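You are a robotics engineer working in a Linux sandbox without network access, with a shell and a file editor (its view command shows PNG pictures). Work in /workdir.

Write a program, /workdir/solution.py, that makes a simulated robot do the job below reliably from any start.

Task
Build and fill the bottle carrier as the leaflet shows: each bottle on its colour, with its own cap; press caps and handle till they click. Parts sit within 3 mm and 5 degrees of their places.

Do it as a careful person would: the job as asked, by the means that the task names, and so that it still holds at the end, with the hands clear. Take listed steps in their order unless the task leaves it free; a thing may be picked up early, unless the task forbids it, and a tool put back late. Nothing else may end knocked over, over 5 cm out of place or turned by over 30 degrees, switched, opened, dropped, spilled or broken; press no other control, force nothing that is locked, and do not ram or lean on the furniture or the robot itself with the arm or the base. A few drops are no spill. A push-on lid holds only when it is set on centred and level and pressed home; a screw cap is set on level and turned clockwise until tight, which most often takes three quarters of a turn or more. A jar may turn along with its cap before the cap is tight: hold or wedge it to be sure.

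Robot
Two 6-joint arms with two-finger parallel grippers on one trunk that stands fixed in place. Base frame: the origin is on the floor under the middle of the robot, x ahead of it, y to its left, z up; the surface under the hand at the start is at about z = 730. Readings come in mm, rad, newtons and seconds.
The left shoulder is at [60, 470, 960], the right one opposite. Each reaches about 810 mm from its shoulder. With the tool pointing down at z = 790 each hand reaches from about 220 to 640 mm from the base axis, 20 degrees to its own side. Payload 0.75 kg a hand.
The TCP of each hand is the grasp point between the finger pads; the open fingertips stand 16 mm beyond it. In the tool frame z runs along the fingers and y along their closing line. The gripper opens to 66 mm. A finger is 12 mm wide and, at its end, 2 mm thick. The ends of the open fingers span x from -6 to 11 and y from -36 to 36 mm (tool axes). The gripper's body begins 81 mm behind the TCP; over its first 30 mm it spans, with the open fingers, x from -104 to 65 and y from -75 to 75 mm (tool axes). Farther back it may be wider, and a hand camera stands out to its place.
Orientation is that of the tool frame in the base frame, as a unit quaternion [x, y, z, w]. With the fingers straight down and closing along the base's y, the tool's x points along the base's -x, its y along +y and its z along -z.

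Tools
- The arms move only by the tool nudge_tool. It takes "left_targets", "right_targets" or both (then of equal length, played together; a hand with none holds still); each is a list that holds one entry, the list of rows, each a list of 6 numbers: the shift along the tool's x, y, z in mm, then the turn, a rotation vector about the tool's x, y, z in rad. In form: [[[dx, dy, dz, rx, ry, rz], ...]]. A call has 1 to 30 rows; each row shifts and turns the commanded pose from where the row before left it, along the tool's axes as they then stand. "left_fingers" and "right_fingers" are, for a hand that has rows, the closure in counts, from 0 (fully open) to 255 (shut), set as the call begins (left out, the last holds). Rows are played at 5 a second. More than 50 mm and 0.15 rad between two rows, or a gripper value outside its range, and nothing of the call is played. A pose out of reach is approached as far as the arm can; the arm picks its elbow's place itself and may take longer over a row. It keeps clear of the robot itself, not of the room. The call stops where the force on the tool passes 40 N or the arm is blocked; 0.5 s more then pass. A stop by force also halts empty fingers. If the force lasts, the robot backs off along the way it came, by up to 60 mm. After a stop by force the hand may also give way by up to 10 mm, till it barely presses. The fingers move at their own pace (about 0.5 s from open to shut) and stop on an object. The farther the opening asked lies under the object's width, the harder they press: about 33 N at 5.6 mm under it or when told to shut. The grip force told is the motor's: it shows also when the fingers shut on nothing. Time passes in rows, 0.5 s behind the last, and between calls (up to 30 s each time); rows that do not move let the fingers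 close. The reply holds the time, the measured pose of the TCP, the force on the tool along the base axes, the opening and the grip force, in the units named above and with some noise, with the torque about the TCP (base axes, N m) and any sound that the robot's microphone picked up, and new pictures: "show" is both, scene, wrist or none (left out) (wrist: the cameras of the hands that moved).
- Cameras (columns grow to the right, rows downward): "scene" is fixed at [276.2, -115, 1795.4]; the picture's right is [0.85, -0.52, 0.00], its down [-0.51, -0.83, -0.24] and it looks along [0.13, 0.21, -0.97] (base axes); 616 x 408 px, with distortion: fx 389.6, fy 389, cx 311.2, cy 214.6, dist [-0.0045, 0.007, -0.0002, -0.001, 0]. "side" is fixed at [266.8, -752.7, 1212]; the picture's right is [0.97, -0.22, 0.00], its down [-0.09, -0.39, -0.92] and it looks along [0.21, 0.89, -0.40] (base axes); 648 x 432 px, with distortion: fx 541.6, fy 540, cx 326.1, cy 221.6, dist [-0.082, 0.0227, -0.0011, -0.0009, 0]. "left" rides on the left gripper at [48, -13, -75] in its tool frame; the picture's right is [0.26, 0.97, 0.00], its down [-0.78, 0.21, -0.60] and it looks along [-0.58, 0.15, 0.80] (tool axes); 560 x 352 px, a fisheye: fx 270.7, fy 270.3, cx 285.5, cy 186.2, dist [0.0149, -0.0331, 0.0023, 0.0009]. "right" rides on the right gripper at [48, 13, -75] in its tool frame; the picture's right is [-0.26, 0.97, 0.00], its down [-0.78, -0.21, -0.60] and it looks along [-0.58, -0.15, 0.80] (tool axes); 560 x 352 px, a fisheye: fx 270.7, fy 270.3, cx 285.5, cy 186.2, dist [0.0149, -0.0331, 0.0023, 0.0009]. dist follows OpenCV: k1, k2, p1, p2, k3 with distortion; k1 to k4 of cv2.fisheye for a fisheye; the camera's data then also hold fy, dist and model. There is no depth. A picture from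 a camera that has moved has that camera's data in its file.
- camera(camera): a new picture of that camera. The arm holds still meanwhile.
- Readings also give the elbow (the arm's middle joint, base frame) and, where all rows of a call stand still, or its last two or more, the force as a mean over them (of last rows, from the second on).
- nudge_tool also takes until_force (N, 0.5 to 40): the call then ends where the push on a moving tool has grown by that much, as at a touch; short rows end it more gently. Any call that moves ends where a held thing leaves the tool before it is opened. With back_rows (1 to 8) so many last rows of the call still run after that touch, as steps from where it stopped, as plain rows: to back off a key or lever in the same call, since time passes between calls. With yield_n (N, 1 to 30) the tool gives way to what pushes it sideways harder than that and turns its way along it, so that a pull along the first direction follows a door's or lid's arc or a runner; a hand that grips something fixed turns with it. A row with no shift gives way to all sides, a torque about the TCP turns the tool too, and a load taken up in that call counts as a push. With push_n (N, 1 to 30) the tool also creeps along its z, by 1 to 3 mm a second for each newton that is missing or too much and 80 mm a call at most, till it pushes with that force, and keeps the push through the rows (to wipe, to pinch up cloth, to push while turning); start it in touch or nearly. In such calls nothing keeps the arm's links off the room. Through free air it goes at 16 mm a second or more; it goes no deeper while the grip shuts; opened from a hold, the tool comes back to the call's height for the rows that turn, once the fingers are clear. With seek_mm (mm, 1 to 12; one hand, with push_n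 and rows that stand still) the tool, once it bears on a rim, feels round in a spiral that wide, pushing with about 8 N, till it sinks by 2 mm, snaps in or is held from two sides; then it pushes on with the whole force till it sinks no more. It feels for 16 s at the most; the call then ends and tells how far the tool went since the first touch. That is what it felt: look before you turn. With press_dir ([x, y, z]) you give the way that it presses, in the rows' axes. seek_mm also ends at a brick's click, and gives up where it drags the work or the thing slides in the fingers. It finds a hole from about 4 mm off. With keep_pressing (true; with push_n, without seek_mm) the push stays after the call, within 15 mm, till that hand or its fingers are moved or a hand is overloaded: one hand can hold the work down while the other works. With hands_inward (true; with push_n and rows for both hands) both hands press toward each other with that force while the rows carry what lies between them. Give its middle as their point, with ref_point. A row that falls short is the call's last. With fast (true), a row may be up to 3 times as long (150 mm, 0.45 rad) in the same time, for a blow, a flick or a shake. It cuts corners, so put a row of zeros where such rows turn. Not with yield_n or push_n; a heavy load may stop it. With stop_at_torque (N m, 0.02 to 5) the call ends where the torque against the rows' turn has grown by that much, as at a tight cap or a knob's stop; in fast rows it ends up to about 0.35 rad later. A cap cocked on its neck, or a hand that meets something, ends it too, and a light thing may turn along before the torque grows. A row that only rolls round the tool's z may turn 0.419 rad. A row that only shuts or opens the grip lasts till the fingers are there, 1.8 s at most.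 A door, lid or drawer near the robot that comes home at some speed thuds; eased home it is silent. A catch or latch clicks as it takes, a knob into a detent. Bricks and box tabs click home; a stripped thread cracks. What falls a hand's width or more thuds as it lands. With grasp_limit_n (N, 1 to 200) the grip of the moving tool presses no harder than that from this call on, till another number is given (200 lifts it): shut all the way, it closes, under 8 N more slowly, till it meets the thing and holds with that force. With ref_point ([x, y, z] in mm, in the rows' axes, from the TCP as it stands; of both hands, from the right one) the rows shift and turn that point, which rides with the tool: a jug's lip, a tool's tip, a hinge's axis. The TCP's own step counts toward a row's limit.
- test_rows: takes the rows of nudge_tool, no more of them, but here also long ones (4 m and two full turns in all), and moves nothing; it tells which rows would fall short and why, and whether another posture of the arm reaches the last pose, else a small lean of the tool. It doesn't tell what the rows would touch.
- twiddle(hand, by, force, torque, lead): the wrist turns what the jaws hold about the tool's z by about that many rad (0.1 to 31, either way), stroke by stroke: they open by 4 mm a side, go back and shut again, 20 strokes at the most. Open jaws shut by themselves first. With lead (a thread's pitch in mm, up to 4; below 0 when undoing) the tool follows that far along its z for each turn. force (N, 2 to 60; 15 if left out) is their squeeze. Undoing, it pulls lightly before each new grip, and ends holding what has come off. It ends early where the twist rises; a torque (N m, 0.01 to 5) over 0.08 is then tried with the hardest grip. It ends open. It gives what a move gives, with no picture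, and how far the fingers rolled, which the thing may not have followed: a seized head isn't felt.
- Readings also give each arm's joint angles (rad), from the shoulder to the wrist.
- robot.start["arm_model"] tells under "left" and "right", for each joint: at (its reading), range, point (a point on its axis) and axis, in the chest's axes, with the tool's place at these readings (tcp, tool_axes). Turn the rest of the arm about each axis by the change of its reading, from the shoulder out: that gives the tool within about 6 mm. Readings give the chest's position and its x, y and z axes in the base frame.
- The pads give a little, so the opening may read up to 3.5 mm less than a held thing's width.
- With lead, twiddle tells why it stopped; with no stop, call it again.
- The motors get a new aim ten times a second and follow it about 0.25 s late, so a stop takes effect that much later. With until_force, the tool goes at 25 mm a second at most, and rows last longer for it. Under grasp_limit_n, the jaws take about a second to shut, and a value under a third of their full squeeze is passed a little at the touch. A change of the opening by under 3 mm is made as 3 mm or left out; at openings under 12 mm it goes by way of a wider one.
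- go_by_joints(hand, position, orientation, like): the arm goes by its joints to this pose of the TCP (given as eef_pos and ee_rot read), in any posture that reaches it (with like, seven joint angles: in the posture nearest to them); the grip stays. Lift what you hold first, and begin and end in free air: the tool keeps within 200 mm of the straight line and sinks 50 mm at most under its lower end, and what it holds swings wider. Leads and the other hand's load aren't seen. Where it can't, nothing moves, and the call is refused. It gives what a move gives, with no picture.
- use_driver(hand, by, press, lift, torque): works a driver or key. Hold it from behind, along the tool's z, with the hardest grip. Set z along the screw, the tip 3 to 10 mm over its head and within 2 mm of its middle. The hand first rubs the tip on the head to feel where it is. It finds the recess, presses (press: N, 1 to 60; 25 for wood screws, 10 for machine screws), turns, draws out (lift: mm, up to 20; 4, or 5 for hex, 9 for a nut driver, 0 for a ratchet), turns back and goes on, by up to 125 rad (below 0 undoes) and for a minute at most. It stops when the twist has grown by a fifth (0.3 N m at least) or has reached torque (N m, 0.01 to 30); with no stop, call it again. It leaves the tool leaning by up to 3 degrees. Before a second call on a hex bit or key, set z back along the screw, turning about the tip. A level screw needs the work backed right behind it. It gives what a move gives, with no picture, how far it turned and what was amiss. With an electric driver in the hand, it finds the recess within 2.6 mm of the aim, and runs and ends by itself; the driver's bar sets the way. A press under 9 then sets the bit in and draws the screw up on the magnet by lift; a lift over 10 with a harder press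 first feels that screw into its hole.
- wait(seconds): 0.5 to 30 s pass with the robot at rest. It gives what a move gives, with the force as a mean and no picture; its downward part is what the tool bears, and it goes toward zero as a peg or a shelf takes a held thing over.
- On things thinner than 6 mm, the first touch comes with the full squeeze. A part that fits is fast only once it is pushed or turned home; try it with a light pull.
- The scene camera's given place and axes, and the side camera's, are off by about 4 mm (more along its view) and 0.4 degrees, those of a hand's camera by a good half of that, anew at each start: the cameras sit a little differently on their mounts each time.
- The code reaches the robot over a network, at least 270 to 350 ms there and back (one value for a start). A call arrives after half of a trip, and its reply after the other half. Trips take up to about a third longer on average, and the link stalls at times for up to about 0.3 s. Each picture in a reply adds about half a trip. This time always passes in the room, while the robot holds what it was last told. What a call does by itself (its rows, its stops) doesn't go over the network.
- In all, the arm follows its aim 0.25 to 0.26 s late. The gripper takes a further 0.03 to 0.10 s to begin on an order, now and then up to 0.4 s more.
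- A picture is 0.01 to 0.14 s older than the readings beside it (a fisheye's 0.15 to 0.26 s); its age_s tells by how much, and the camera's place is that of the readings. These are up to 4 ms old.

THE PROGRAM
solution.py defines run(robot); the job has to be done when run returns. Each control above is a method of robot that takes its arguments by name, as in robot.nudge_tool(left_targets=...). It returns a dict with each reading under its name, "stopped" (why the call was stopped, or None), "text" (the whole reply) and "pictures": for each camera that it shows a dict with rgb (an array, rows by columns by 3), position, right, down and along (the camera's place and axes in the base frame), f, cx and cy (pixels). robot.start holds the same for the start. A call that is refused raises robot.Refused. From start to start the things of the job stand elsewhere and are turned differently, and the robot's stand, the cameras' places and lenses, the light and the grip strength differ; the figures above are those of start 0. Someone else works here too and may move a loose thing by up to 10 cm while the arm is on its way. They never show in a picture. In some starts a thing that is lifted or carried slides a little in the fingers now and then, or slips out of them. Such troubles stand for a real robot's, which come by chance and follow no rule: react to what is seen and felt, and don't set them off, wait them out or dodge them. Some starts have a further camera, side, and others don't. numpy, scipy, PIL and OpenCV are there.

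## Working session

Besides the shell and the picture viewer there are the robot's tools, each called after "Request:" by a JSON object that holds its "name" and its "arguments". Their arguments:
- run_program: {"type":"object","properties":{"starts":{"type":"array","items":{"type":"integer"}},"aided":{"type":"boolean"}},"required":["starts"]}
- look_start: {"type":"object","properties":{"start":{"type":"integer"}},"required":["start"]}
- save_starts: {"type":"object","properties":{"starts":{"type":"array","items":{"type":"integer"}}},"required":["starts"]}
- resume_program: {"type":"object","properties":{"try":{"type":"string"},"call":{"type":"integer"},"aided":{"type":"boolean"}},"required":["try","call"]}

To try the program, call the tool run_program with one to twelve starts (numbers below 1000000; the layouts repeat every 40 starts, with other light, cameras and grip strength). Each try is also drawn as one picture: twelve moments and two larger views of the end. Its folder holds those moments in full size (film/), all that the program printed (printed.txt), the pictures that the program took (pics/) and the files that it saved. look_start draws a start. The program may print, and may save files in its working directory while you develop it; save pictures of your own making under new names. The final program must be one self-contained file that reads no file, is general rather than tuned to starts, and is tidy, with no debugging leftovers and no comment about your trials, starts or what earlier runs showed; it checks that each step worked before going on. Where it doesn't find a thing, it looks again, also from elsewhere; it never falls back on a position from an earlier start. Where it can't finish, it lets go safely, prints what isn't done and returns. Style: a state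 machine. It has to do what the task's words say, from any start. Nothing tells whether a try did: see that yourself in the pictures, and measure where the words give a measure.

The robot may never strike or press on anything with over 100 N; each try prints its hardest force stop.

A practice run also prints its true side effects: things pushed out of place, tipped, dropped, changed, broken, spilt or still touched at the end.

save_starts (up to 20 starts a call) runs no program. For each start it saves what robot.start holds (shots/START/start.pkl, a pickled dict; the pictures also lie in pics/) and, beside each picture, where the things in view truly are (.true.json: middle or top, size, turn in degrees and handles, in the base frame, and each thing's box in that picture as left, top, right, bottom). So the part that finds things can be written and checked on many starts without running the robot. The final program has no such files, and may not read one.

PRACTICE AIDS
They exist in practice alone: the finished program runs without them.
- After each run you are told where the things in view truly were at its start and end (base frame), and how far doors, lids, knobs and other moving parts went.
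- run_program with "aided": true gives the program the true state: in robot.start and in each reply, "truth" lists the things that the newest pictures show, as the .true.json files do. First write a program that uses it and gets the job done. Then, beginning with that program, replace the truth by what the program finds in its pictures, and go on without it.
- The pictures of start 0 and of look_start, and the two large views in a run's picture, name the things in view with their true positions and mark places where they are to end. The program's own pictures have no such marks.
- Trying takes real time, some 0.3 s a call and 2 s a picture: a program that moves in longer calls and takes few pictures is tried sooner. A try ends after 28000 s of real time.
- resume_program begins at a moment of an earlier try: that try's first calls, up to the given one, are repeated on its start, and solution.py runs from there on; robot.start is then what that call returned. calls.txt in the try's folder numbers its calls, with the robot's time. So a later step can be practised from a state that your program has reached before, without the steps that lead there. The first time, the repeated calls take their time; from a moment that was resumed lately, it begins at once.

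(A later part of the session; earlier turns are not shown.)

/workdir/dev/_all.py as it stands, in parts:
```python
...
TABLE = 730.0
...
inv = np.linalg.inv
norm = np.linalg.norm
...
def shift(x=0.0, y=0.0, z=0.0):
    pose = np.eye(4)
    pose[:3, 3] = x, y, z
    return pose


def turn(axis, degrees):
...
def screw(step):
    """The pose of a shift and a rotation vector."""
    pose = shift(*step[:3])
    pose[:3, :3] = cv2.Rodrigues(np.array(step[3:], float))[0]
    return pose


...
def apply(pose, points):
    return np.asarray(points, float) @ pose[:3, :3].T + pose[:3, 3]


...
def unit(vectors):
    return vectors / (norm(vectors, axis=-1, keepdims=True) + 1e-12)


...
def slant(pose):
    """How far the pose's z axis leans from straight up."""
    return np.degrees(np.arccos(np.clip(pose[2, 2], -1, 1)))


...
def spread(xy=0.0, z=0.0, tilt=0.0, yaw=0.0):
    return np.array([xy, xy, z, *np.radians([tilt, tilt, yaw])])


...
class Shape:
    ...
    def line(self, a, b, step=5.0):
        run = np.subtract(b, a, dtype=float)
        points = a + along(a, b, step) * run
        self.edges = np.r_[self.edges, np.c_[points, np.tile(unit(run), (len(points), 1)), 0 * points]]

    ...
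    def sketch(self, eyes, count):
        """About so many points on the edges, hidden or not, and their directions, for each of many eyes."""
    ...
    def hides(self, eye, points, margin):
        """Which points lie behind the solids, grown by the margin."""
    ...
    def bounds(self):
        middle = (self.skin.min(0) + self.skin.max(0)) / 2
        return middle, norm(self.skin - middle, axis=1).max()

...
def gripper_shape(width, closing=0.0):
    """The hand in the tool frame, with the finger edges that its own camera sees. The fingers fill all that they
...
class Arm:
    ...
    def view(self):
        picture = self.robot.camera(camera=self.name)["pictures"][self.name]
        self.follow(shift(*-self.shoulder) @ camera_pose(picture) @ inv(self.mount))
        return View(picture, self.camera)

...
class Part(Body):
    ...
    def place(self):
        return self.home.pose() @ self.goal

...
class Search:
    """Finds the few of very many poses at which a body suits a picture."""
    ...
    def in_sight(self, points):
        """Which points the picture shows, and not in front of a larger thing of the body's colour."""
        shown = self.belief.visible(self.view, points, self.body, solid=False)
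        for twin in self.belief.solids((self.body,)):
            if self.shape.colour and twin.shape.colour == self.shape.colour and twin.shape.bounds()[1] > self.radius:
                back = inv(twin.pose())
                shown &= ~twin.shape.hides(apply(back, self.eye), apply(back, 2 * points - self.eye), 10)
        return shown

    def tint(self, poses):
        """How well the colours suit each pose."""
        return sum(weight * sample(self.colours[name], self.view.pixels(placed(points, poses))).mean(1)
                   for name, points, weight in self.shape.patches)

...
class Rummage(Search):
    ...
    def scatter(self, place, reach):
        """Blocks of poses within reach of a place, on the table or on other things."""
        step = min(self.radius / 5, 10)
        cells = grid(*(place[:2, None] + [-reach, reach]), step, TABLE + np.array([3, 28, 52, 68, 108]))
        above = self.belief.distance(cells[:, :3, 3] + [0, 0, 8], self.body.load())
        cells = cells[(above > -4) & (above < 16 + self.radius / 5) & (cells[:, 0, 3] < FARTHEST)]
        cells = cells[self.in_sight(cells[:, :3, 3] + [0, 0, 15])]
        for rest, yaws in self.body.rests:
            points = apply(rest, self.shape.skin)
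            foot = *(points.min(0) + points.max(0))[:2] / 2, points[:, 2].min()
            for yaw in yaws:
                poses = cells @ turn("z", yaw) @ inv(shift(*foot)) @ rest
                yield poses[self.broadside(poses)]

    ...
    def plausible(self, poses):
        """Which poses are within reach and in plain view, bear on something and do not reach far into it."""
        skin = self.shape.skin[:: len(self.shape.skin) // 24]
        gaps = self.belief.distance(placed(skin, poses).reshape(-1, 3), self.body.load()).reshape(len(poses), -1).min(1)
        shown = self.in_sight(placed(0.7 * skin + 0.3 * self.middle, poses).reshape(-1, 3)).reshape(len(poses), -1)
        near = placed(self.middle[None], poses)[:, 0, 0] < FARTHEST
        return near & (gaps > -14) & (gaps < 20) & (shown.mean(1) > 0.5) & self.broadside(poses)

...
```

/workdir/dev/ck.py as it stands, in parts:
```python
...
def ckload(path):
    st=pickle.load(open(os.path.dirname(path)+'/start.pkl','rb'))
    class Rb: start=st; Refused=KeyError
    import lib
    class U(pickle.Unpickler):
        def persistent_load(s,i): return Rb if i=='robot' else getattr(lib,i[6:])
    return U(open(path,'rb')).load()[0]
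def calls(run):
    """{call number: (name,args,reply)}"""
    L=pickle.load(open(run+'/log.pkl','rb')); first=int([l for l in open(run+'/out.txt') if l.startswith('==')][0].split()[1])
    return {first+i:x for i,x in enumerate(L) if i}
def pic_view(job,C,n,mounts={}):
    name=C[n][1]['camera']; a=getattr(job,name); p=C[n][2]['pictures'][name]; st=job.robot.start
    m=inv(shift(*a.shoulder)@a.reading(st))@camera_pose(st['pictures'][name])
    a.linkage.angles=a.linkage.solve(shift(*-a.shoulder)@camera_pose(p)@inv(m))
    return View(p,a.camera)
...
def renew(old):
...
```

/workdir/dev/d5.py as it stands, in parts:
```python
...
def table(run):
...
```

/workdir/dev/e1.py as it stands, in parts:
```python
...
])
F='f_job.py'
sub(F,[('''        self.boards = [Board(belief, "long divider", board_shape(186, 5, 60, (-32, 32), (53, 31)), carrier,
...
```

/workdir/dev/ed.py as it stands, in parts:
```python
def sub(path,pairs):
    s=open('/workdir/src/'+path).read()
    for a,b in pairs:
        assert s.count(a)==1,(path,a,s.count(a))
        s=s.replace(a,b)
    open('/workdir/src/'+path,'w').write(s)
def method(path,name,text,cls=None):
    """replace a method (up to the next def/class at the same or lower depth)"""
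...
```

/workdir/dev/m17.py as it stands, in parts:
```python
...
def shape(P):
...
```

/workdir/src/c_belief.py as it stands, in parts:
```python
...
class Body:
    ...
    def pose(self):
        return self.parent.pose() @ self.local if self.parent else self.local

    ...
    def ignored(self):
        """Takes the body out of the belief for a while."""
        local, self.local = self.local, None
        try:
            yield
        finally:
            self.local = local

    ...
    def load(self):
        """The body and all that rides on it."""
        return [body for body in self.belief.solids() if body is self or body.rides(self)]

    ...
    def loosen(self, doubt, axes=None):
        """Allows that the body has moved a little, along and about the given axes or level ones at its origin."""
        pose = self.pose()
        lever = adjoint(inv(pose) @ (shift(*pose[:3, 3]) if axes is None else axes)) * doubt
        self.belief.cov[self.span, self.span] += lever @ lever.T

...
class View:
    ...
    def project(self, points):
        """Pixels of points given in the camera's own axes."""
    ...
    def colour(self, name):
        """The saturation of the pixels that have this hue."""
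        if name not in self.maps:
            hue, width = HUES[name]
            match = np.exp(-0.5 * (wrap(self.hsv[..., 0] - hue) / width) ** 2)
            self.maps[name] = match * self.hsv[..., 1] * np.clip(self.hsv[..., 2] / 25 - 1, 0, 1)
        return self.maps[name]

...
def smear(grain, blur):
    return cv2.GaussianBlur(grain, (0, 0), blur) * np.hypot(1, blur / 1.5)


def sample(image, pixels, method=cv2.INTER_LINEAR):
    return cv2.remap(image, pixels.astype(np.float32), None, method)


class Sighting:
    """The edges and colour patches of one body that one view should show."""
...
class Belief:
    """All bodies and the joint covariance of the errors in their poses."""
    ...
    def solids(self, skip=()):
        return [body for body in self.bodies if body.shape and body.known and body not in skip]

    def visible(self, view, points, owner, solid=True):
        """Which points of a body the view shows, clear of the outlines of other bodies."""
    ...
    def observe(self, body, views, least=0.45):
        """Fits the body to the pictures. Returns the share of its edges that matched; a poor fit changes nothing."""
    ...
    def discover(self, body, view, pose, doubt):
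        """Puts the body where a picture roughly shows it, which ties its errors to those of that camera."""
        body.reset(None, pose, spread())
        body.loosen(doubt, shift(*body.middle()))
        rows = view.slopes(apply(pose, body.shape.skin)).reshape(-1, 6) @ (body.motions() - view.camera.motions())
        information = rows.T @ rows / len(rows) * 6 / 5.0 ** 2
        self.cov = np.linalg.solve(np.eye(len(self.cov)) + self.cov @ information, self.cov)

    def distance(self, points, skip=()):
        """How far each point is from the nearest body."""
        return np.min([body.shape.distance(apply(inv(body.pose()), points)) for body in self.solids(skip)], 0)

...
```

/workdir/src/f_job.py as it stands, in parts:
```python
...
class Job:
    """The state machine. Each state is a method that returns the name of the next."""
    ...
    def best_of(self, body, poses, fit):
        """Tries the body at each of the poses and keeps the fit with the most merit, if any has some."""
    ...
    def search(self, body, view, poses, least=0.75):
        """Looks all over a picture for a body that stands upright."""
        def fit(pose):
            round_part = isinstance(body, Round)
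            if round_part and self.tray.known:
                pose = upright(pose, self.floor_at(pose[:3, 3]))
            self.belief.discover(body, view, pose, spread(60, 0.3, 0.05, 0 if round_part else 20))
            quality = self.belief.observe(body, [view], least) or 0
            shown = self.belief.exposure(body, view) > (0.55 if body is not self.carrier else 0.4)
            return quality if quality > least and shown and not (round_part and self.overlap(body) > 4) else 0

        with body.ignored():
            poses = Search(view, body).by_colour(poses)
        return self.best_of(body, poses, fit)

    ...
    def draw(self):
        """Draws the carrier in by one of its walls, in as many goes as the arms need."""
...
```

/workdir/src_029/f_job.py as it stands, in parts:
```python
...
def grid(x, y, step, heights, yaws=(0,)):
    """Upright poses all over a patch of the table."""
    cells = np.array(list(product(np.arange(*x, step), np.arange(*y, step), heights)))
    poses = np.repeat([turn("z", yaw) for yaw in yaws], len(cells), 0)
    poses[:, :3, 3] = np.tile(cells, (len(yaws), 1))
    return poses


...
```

View /tmp/m.png

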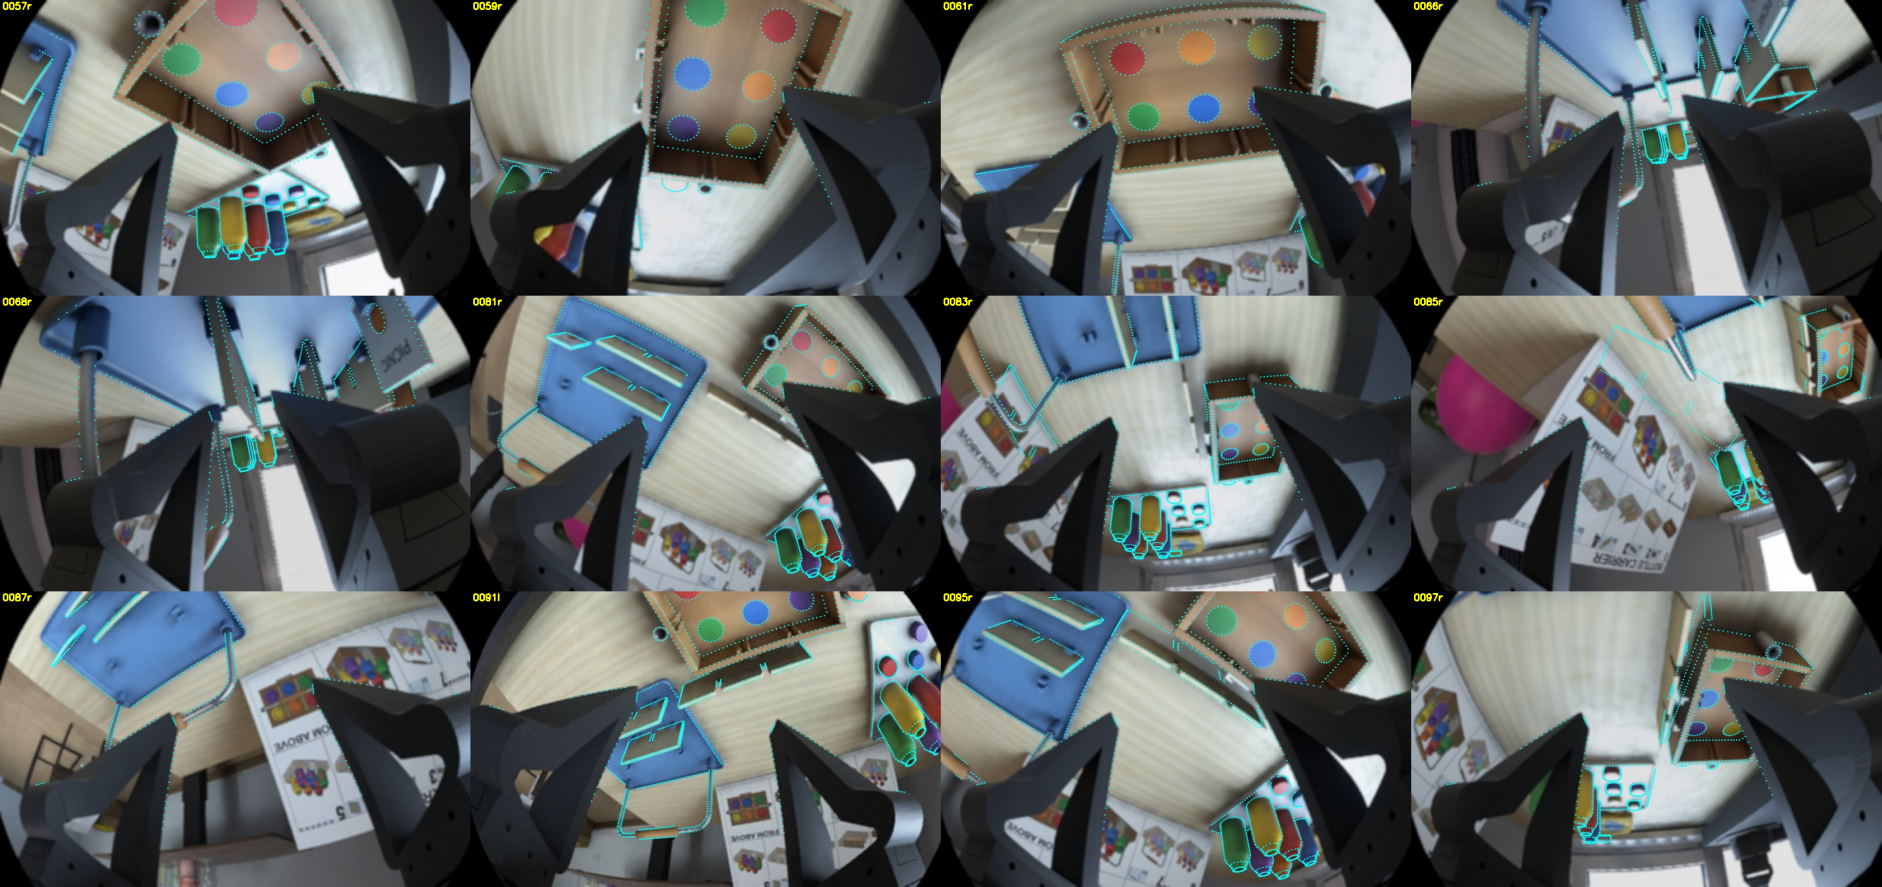

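```bash
cd /workdir/dev; cat > ../src/e_search.py <<'E'


# ---------------------------------------------------------------------------------------------------- searching

FARTHEST = 670.0


def placed(points, poses):
    return points @ poses[:, :3, :3].swapaxes(1, 2) + poses[:, None, :3, 3]


def grid(x, y, step, heights, yaws=(0,)):
    """Upright poses all over a patch of the table."""
    cells = np.array(list(product(np.arange(*x, step), np.arange(*y, step), heights)))
    poses = np.repeat([turn("z", yaw) for yaw in yaws], len(cells), 0)
    poses[:, :3, 3] = np.tile(cells, (len(yaws), 1))
    return poses


def peaks(body, poses, merits, count, apart, least):
    """The best poses of the body that are so far apart."""
    corners = body.shape.skin[:: len(body.shape.skin) // 4]
    marks = placed(np.r_[corners * [0, 0, 1] if isinstance(body, Round) else corners, [(0, 0, 30)]], poses)
    merits, best = merits.copy(), []
    while len(best) < count and merits.max(initial=0) > least:
        best.append(merits.argmax())
        merits[norm(marks - marks[best[-1]], axis=2).max(1) < apart] = 0
    return poses[best]


class Clues:
    """What one picture says for and against each of very many poses of a body."""

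    def __init__(self, view, body):
        self.view, self.body, self.shape, self.belief = view, body, body.shape, body.belief
        self.eye = view.camera.pose()[:3, 3]
        self.colours = {name: cv2.GaussianBlur(view.colour(name), (0, 0), 2) for name, _, _ in body.shape.patches}
        self.unexplained = np.ones(view.grain.shape[:2], np.float32)
        for other in self.belief.solids():
            sighting = Sighting(view, other)
            for pixel, (x, y) in zip(sighting.pixels(sighting.points), 3 * sighting.normals):
                cv2.line(self.unexplained, *np.round([pixel + (y, -x), pixel - (y, -x)]).astype(int), 0, 4)
        self.edges = {blur: smear(view.grain * self.unexplained[..., None], blur) for blur in (3.5, 2.0)}

    def in_sight(self, points):
        """Which points the picture shows, and not in front of a larger thing of the body's colour."""
        shown = self.belief.visible(self.view, points, self.body, solid=False)
        for other in self.belief.solids():
            if self.shape.colour and other.shape.colour == self.shape.colour:
                if other.shape.bounds()[1] > self.shape.bounds()[1]:
                    back = inv(other.pose())
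                    shown &= ~other.shape.hides(apply(back, self.eye), apply(back, 2 * points - self.eye), 10)
        return shown

    def plain(self, poses):
        """At which poses most of the body shows. A flat one must not be seen edge-on, as any line would suit it."""
        middle = self.shape.bounds()[0]
        core = placed(0.7 * self.shape.skin[:: len(self.shape.skin) // 24] + 0.3 * middle, poses)
        facing = abs((unit(placed(middle[None], poses)[:, 0] - self.eye) * poses[:, :3, 1]).sum(1))
        shown = self.in_sight(core.reshape(-1, 3)).reshape(len(poses), -1).mean(1) > 0.5
        return shown & (isinstance(self.body, Round) | (facing > 0.2))

    def tint(self, poses):
        """How well the colours suit each pose."""
        return sum(weight * sample(self.colours[name], self.view.pixels(placed(points, poses))).mean(1)
                   for name, points, weight in self.shape.patches)

    def contour(self, poses, blur, count):
        """How well so many points of the outline suit the edges that no other body explains."""
        relative = (inv(self.view.camera.pose()) @ poses).astype(np.float32)
        points, directions = self.shape.sketch(inv(relative)[:, :3, 3], count)
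        pixels = self.view.project(placed(points, relative))
        x, y = np.moveaxis(unit(self.view.project(placed(points + directions, relative)) - pixels), -1, 0)
        agreement = (sample(self.edges[blur], pixels) * np.dstack([y * y - x * x, -2 * x * y])).sum(2)
        return np.clip(agreement, -0.1, 0.35).mean(1)

    def own_points(self):
        """For each point of the outline at the believed pose, whether no other body explains it."""
        sighting = Sighting(self.view, self.body)
        return sample(self.unexplained, sighting.pixels(sighting.points)[None])[0]

    def by_colour(self, poses):
        """The likeliest of the poses, by their colours alone."""
        blocks = [block[self.in_sight(placed(self.shape.bounds()[0][None], block)[:, 0])]
                  for block in np.array_split(poses, len(poses) // 8000 + 1)]
        poses, merits = np.concatenate(blocks), np.concatenate([self.tint(block) for block in blocks])
        likely = merits > merits.max(initial=0) / 3
        return peaks(self.body, poses[likely], merits[likely], 3, 30, 0.1)


class Rummage:
    """The search in several pictures at once for a part that may lie in any way."""

    def __init__(self, views, part):
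        self.part, self.belief = part, part.belief
        self.middle, self.radius = part.shape.bounds()
        self.clues = [Clues(view, part) for view in views]

    def scatter(self, place, reach):
        """Blocks of poses within reach of a place, on the table or on other things."""
        step = min(self.radius / 5, 10)
        cells = grid(*(place[:2, None] + [-reach, reach]), step, TABLE + np.array([3, 28, 52, 68, 108]))
        above = self.belief.distance(cells[:, :3, 3] + [0, 0, 8])
        cells = cells[(above > -4) & (above < 16 + self.radius / 5) & (cells[:, 0, 3] < FARTHEST)]
        cells = cells[np.any([clues.in_sight(cells[:, :3, 3] + [0, 0, self.radius / 3]) for clues in self.clues], 0)]
        for rest, yaws in self.part.rests:
            points = apply(rest, self.part.shape.skin)
            foot = *(points.min(0) + points.max(0))[:2] / 2, points[:, 2].min()
            for yaw in yaws:
                yield cells @ (turn("z", yaw) @ inv(shift(*foot)) @ rest)

    def merits(self, poses, blur, count):
        return sum(clues.contour(poses, blur, count) + 0.3 * clues.tint(poses) for clues in self.clues)

    def plausible(self, poses):
        """Which poses are within reach and in plain view, bear on something and do not reach far into it."""
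        points = placed(self.part.shape.skin[:: len(self.part.shape.skin) // 24], poses)
        gaps = self.belief.distance(points.reshape(-1, 3), self.part.load()).reshape(len(poses), -1).min(1)
        plain = np.any([clues.plain(poses) for clues in self.clues], 0)
        return plain & (points[..., 0].mean(1) < FARTHEST) & (gaps > -14) & (gaps < 20)

    def likeliest(self, place, reach):
        """Sifts the poses by a rough outline, and lets the best of them wander to where they suit better."""
        poses, merits = np.zeros((0, 4, 4)), np.zeros(0)
        for block in self.scatter(place, reach):
            poses, merits = np.r_[poses, block], np.r_[merits, self.merits(block, 3.5, 28)]
            best = np.argsort(-merits)[:10000]
            poses, merits = poses[best], merits[best]
        poses = peaks(self.part, poses, merits, 200, self.radius / 4, 0.05)
        if not len(poses):
            return []
        for blur, size in ((3.5, 1), (3.5, 0.6), (2.0, 0.4), (2.0, 0.25), (2.0, 0.15)):
            steps = size * spread(6, 6, 8, 8) * self.belief.random.standard_normal((60, 6))
            nudges = np.array([shift(*self.middle) @ screw(step) @ shift(*-self.middle) for step in (0 * steps[0], *steps)])
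            merits = np.array([self.merits(poses @ nudge, blur, 60) for nudge in nudges])
            poses = poses @ nudges[merits.argmax(0)]
        return peaks(self.part, poses, merits.max(0) * self.plausible(poses), 8, self.radius / 5, 0.1)

    def evidence(self):
        """How many points of the outline speak for the part's believed pose."""
        own = np.concatenate([clues.own_points() for clues in self.clues])
        return own.sum() * (2 * own.sum() > len(own) and self.plausible(self.part.pose()[None])[0])
E
python - <<'E'
from ed import *
sub('c_belief.py',[('''    return cv2.remap(image, pixels.astype(np.float32), None, method)''','''    if not pixels.size:
        return np.zeros(pixels.shape[:2] + image.shape[2:])
    return cv2.remap(image, pixels.astype(np.float32), None, method)''')])
sub('f_job.py',[('Search(view, body).by_colour','Clues(view, body).by_colour')])
method('f_job.py','rummage','''
    def rummage(self, part, views, place, reach):
        """Looks for a part that may lie in any way within reach of a place."""
        def fit(pose):
            self.belief.discover(part, views[0], pose, spread(8, 8, 5, 5))
            self.belief.observe(part, views)
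            part.loosen(part.shake, shift(*part.middle()))
            quality = self.belief.observe(part, views) or 0
            return (quality - 0.65) * search.evidence() ** 0.5 if quality > 0.7 else 0

        with part.ignored():
            search = Rummage(views, part)
            poses = search.likeliest(np.asarray(place), reach)
        found = self.best_of(part, poses, fit)
        part.fallen |= found
        return found
''')
E
cat > x_rum2.py <<'E'
from ck import *
import time
S=pickle.load(open(os.environ.get('SET','set.pkl'),'rb')); CC={}
LOG=[]
_bo=Job.best_of
def bo(self,body,poses,fit):
    def f(pose):
        Q.clear(); m=fit(pose); own=np.concatenate([k.own_points() for k in R.clues])
        LOG.append((m,Q[-1] or 0,len(own),own.mean() if len(own) else 0,R.plausible(body.pose()[None])[0],norm(body.middle()-c),slant(body.pose()))); return m
    return _bo(self,body,poses,f)
Job.best_of=bo
Q=[]; _o=Belief.observe
def ob(self,*a,**k): q=_o(self,*a,**k); Q.append(q); return q
Belief.observe=ob
_ri=Rummage.__init__
def ri(self,*a):
    global R; R=self; _ri(self,*a)
Rummage.__init__=ri
pairs=[]
for run in sorted({s[0] for s in S}):
    C=calls(run)
    for key in sorted({s[1] for s in S if s[0]==run}):
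        ks=[k for k,s in enumerate(S) if s[0]==run and s[1]==key]
        L=[k for k in ks if C[S[k][2]][1]['camera']=='left']; Rr=[k for k in ks if k not in L]
        pairs+=[(l,r) for l in L[:2] for r in Rr[:2]]
for k,(l,r) in list(enumerate(pairs))[eval(sys.argv[1])]:
    run,n0,n,name,c,tilt,d=S[r]
    if run not in CC: CC={run:calls(run)}
    j=renew(ckload(f'{run}/ck/{n0:04d}_locate.pkl')); p=j.part; vs=[pic_view(j,CC[run],S[i][2]) for i in (r,l)]
    for a in j.arms: a.hand.shape=gripper_shape(66.)
    for v in vs: j.belief.observe(j.carrier,[v],.7)
    t=time.time(); LOG.clear()
    ok=j.rummage(p,vs,c+np.random.default_rng(k).uniform(-1,1,3)*60,240)
    LOG.sort(key=lambda r:(-r[0],-r[1]))
    print(k,run[-2:],n,S[l][2],name,tilt,d,S[l][6],f'{time.time()-t:.0f}s','NONE' if not ok else 'GOOD' if norm(p.middle()-c)<25 else 'FALSE',' | '.join(f'm{m:.1f} q{q:.2f} n{n} f{f:.1f} p{int(pl)} d{e:.0f} s{s:.0f}' for m,q,n,f,pl,e,s in LOG[:2]))
    cv2.imwrite(f'/tmp/k{k:02d}.png',np.vstack([draw(v,[p],1.) for v in vs]))
E
export OMP_NUM_THREADS=1; (timeout 560 python -u x_rum2.py "slice(None)" > /tmp/a.txt 2>&1 &) ; SET=set29.pkl timeout 560 python -u x_rum2.py "slice(None)" > /tmp/b.txt 2>&1; sleep 5; cat /tmp/a.txt; echo; cat /tmp/b.txt
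```

```text
0 23 114 128 short divider 0 317 443 11s GOOD m3.3 q0.86 n277 f0.9 p1 d7 s13 | m3.1 q0.85 n277 f0.9 p1 d7 s13
1 23 116 128 short divider 0 306 443 12s GOOD m3.8 q0.90 n250 f1.0 p1 d4 s4 | m3.8 q0.89 n250 f1.0 p1 d4 s4
2 24 80 91 long divider 5 328 406 13s NONE m0.0 q0.56 n243 f0.6 p1 d126 s81 | m0.0 q0.53 n359 f0.7 p1 d135 s4
3 24 95 91 long divider 5 271 406 13s NONE m0.0 q0.70 n376 f0.8 p1 d18 s161 | m0.0 q0.68 n340 f0.9 p1 d272 s85
4 24 80 100 long divider 5 328 448 11s FALSE m1.8 q0.75 n314 f1.0 p1 d226 s73 | m1.2 q0.72 n325 f1.0 p1 d201 s103
5 24 95 100 long divider 5 271 448 10s NONE m0.0 q0.68 n359 f1.0 p1 d240 s77 | m0.0 q0.67 n369 f1.0 p1 d222 s80
6 26 125 141 short divider 0 318 455 10s NONE m0.0 q0.61 n148 f1.0 p0 d309 s142 | m0.0 q0.58 n167 f1.0 p0 d291 s39
7 26 127 141 short divider 0 292 455 11s GOOD m2.6 q0.82 n272 f0.9 p1 d16 s168 | m0.0 q0.82 n262 f0.9 p0 d16 s11
8 27 91 105 long divider 4 325 449 12s NONE m0.0 q0.67 n233 f0.9 p0 d151 s37 | m0.0 q0.61 n363 f1.0 p1 d116 s143
9 27 108 105 long divider 4 253 449 12s NONE m0.0 q0.73 n218 f1.0 p0 d132 s78 | m0.0 q0.64 n246 f1.0 p0 d184 s139
10 29 193 200 short divider 0 313 329 11s GOOD m2.0 q0.78 n261 f1.0 p1 d10 s7 | m2.0 q0.77 n261 f1.0 p1 d9 s7
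11 29 195 200 short divider 0 302 329 9s GOOD m5.4 q0.96 n309 f1.0 p1 d7 s0 | m5.3 q0.95 n309 f1.0 p1 d7 s0
12 30 85 91 long divider 0 420 311 11s GOOD m5.2 q0.95 n334 f0.9 p1 d5 s0 | m0.0 q0.66 n311 f0.9 p1 d13 s32
13 30 95 91 long divider 0 254 311 12s GOOD m4.0 q0.89 n288 f0.9 p1 d6 s1 | m0.0 q0.59 n325 f1.0 p1 d24 s150
14 30 85 108 long divider 0 420 362 12s GOOD m5.1 q0.92 n377 f0.9 p1 d6 s0 | m5.1 q0.92 n377 f0.9 p1 d5 s0
15 30 95 108 long divider 0 254 362 13s GOOD m3.7 q0.87 n277 f1.0 p1 d7 s1 | m0.0 q0.48 n215 f0.9 p0 d83 s17
16 32 92 87 long divider 0 404 335 11s FALSE m1.5 q0.74 n295 f1.0 p1 d248 s79 | m0.0 q0.72 n297 f1.0 p0 d261 s100
17 32 121 87 long divider 0 337 335 12s NONE m0.0 q0.62 n265 f1.0 p1 d125 s159 | m0.0 q0.58 n324 f1.0 p0 d44 s28
18 32 92 97 long divider 0 404 463 8s GOOD m5.6 q0.97 n325 f1.0 p1 d2 s1 | m5.4 q0.96 n325 f1.0 p1 d2 s1
19 32 121 97 long divider 0 337 463 12s GOOD m4.6 q0.89 n365 f1.0 p1 d3 s0 | m4.6 q0.89 n365 f1.0 p1 d3 s0

0 23 142 145 short divider 91 336 460 12s GOOD m5.3 q0.97 n293 f0.9 p1 d3 s91 | m5.2 q0.96 n293 f0.9 p1 d2 s91
1 23 142 169 short divider 91 336 442 12s GOOD m4.4 q0.92 n283 f0.9 p1 d2 s91 | m4.3 q0.91 n284 f0.9 p1 d2 s91
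2 25 294 270 purple bottle 90 390 223 7s GOOD m3.6 q0.91 n212 f1.0 p1 d5 s89 | m3.5 q0.90 n212 f1.0 p1 d5 s89
3 25 294 272 purple bottle 90 390 337 7s GOOD m4.1 q0.95 n198 f1.0 p1 d6 s89 | m4.1 q0.95 n197 f1.0 p1 d7 s90
4 25 400 396 yellow bottle 90 369 218 6s GOOD m2.5 q0.82 n210 f1.0 p1 d5 s91 | m2.4 q0.81 n209 f1.0 p1 d3 s89
5 25 400 404 yellow bottle 90 369 219 6s GOOD m2.4 q0.82 n210 f1.0 p1 d3 s89 | m2.3 q0.81 n209 f1.0 p1 d3 s90
6 26 122 135 short divider 0 329 414 10s GOOD m2.8 q0.82 n295 f1.0 p1 d6 s16 | m0.0 q0.62 n206 f1.0 p1 d9 s162
7 26 124 135 short divider 0 332 414 9s NONE 
8 26 122 164 short divider 0 329 436 10s GOOD m2.7 q0.82 n270 f0.9 p1 d3 s15 | m2.2 q0.79 n262 f0.9 p1 d2 s165
9 26 124 164 short divider 0 332 436 8s NONE m0.0 q0.49 n280 f0.8 p1 d25 s127
10 26 199 212 short divider 0 291 370 9s GOOD m2.9 q0.82 n281 f1.0 p1 d10 s0 | m2.4 q0.80 n273 f1.0 p1 d10 s180
11 26 201 212 short divider 0 343 370 10s FALSE m2.6 q0.81 n289 f0.9 p1 d49 s0 | m1.6 q0.76 n251 f0.9 p1 d44 s6
12 26 199 237 short divider 0 291 388 10s GOOD m1.2 q0.72 n302 f1.0 p1 d18 s65 | m1.2 q0.72 n283 f1.0 p1 d30 s71
13 26 201 237 short divider 0 343 388 9s FALSE m1.9 q0.77 n251 f1.0 p1 d207 s62 | m1.3 q0.73 n257 f1.0 p1 d224 s110
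14 28 303 278 orange bottle 90 394 316 7s GOOD m3.0 q0.92 n137 f0.9 p1 d7 s88 | m3.0 q0.92 n137 f0.9 p1 d8 s89
15 28 303 280 orange bottle 90 394 313 7s GOOD m3.0 q0.89 n175 f0.9 p1 d8 s87 | m3.0 q0.89 n176 f0.9 p1 d9 s88
16 28 409 415 red bottle 90 384 211 6s GOOD m3.6 q0.88 n245 f1.0 p1 d8 s88 | m3.5 q0.88 n243 f1.0 p1 d8 s88
17 28 419 415 red bottle 90 356 211 6s GOOD m2.9 q0.84 n233 f1.0 p1 d7 s89 | m2.6 q0.82 n235 f1.0 p1 d8 s90
18 28 409 423 red bottle 90 384 370 7s GOOD m4.4 q0.94 n229 f1.0 p1 d10 s89 | m4.3 q0.93 n231 f1.0 p1 d10 s89
19 28 419 423 red bottle 90 356 370 7s GOOD m3.7 q0.90 n221 f1.0 p1 d7 s89 | m2.8 q0.84 n220 f1.0 p1 d7 s89
20 29 119 122 short divider 109 336 401 11s GOOD m3.0 q0.83 n289 f0.9 p1 d7 s109 | m1.9 q0.78 n335 f0.6 p1 d136 s142
21 29 127 122 short divider 109 344 401 11s NONE m0.0 q0.58 n178 f0.6 p1 d261 s85 | m0.0 q0.57 n187 f1.0 p1 d237 s80
22 29 119 124 short divider 109 336 420 11s NONE m0.0 q0.57 n240 f1.0 p1 d289 s51 | m0.0 q0.57 n280 f1.0 p0 d282 s60
23 29 127 124 short divider 109 344 420 11s FALSE m2.4 q0.80 n291 f0.9 p1 d330 s81 | m0.0 q0.62 n336 f0.6 p1 d282 s116
24 30 134 94 long divider 90 372 333 8s GOOD m4.7 q0.98 n200 f1.0 p1 d5 s90 | m2.1 q0.80 n198 f1.0 p1 d31 s100
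25 30 136 94 long divider 90 324 333 13s GOOD m4.8 q0.92 n328 f1.0 p1 d5 s90 | m2.7 q0.80 n338 f1.0 p1 d6 s92
26 30 134 122 long divider 90 372 400 11s GOOD m4.9 q0.93 n310 f1.0 p1 d4 s83 | m2.7 q0.79 n400 f1.0 p1 d6 s91
27 30 136 122 long divider 90 324 400 11s GOOD m3.2 q0.83 n312 f1.0 p1 d6 s91 | m3.1 q0.82 n322 f1.0 p1 d5 s91
```

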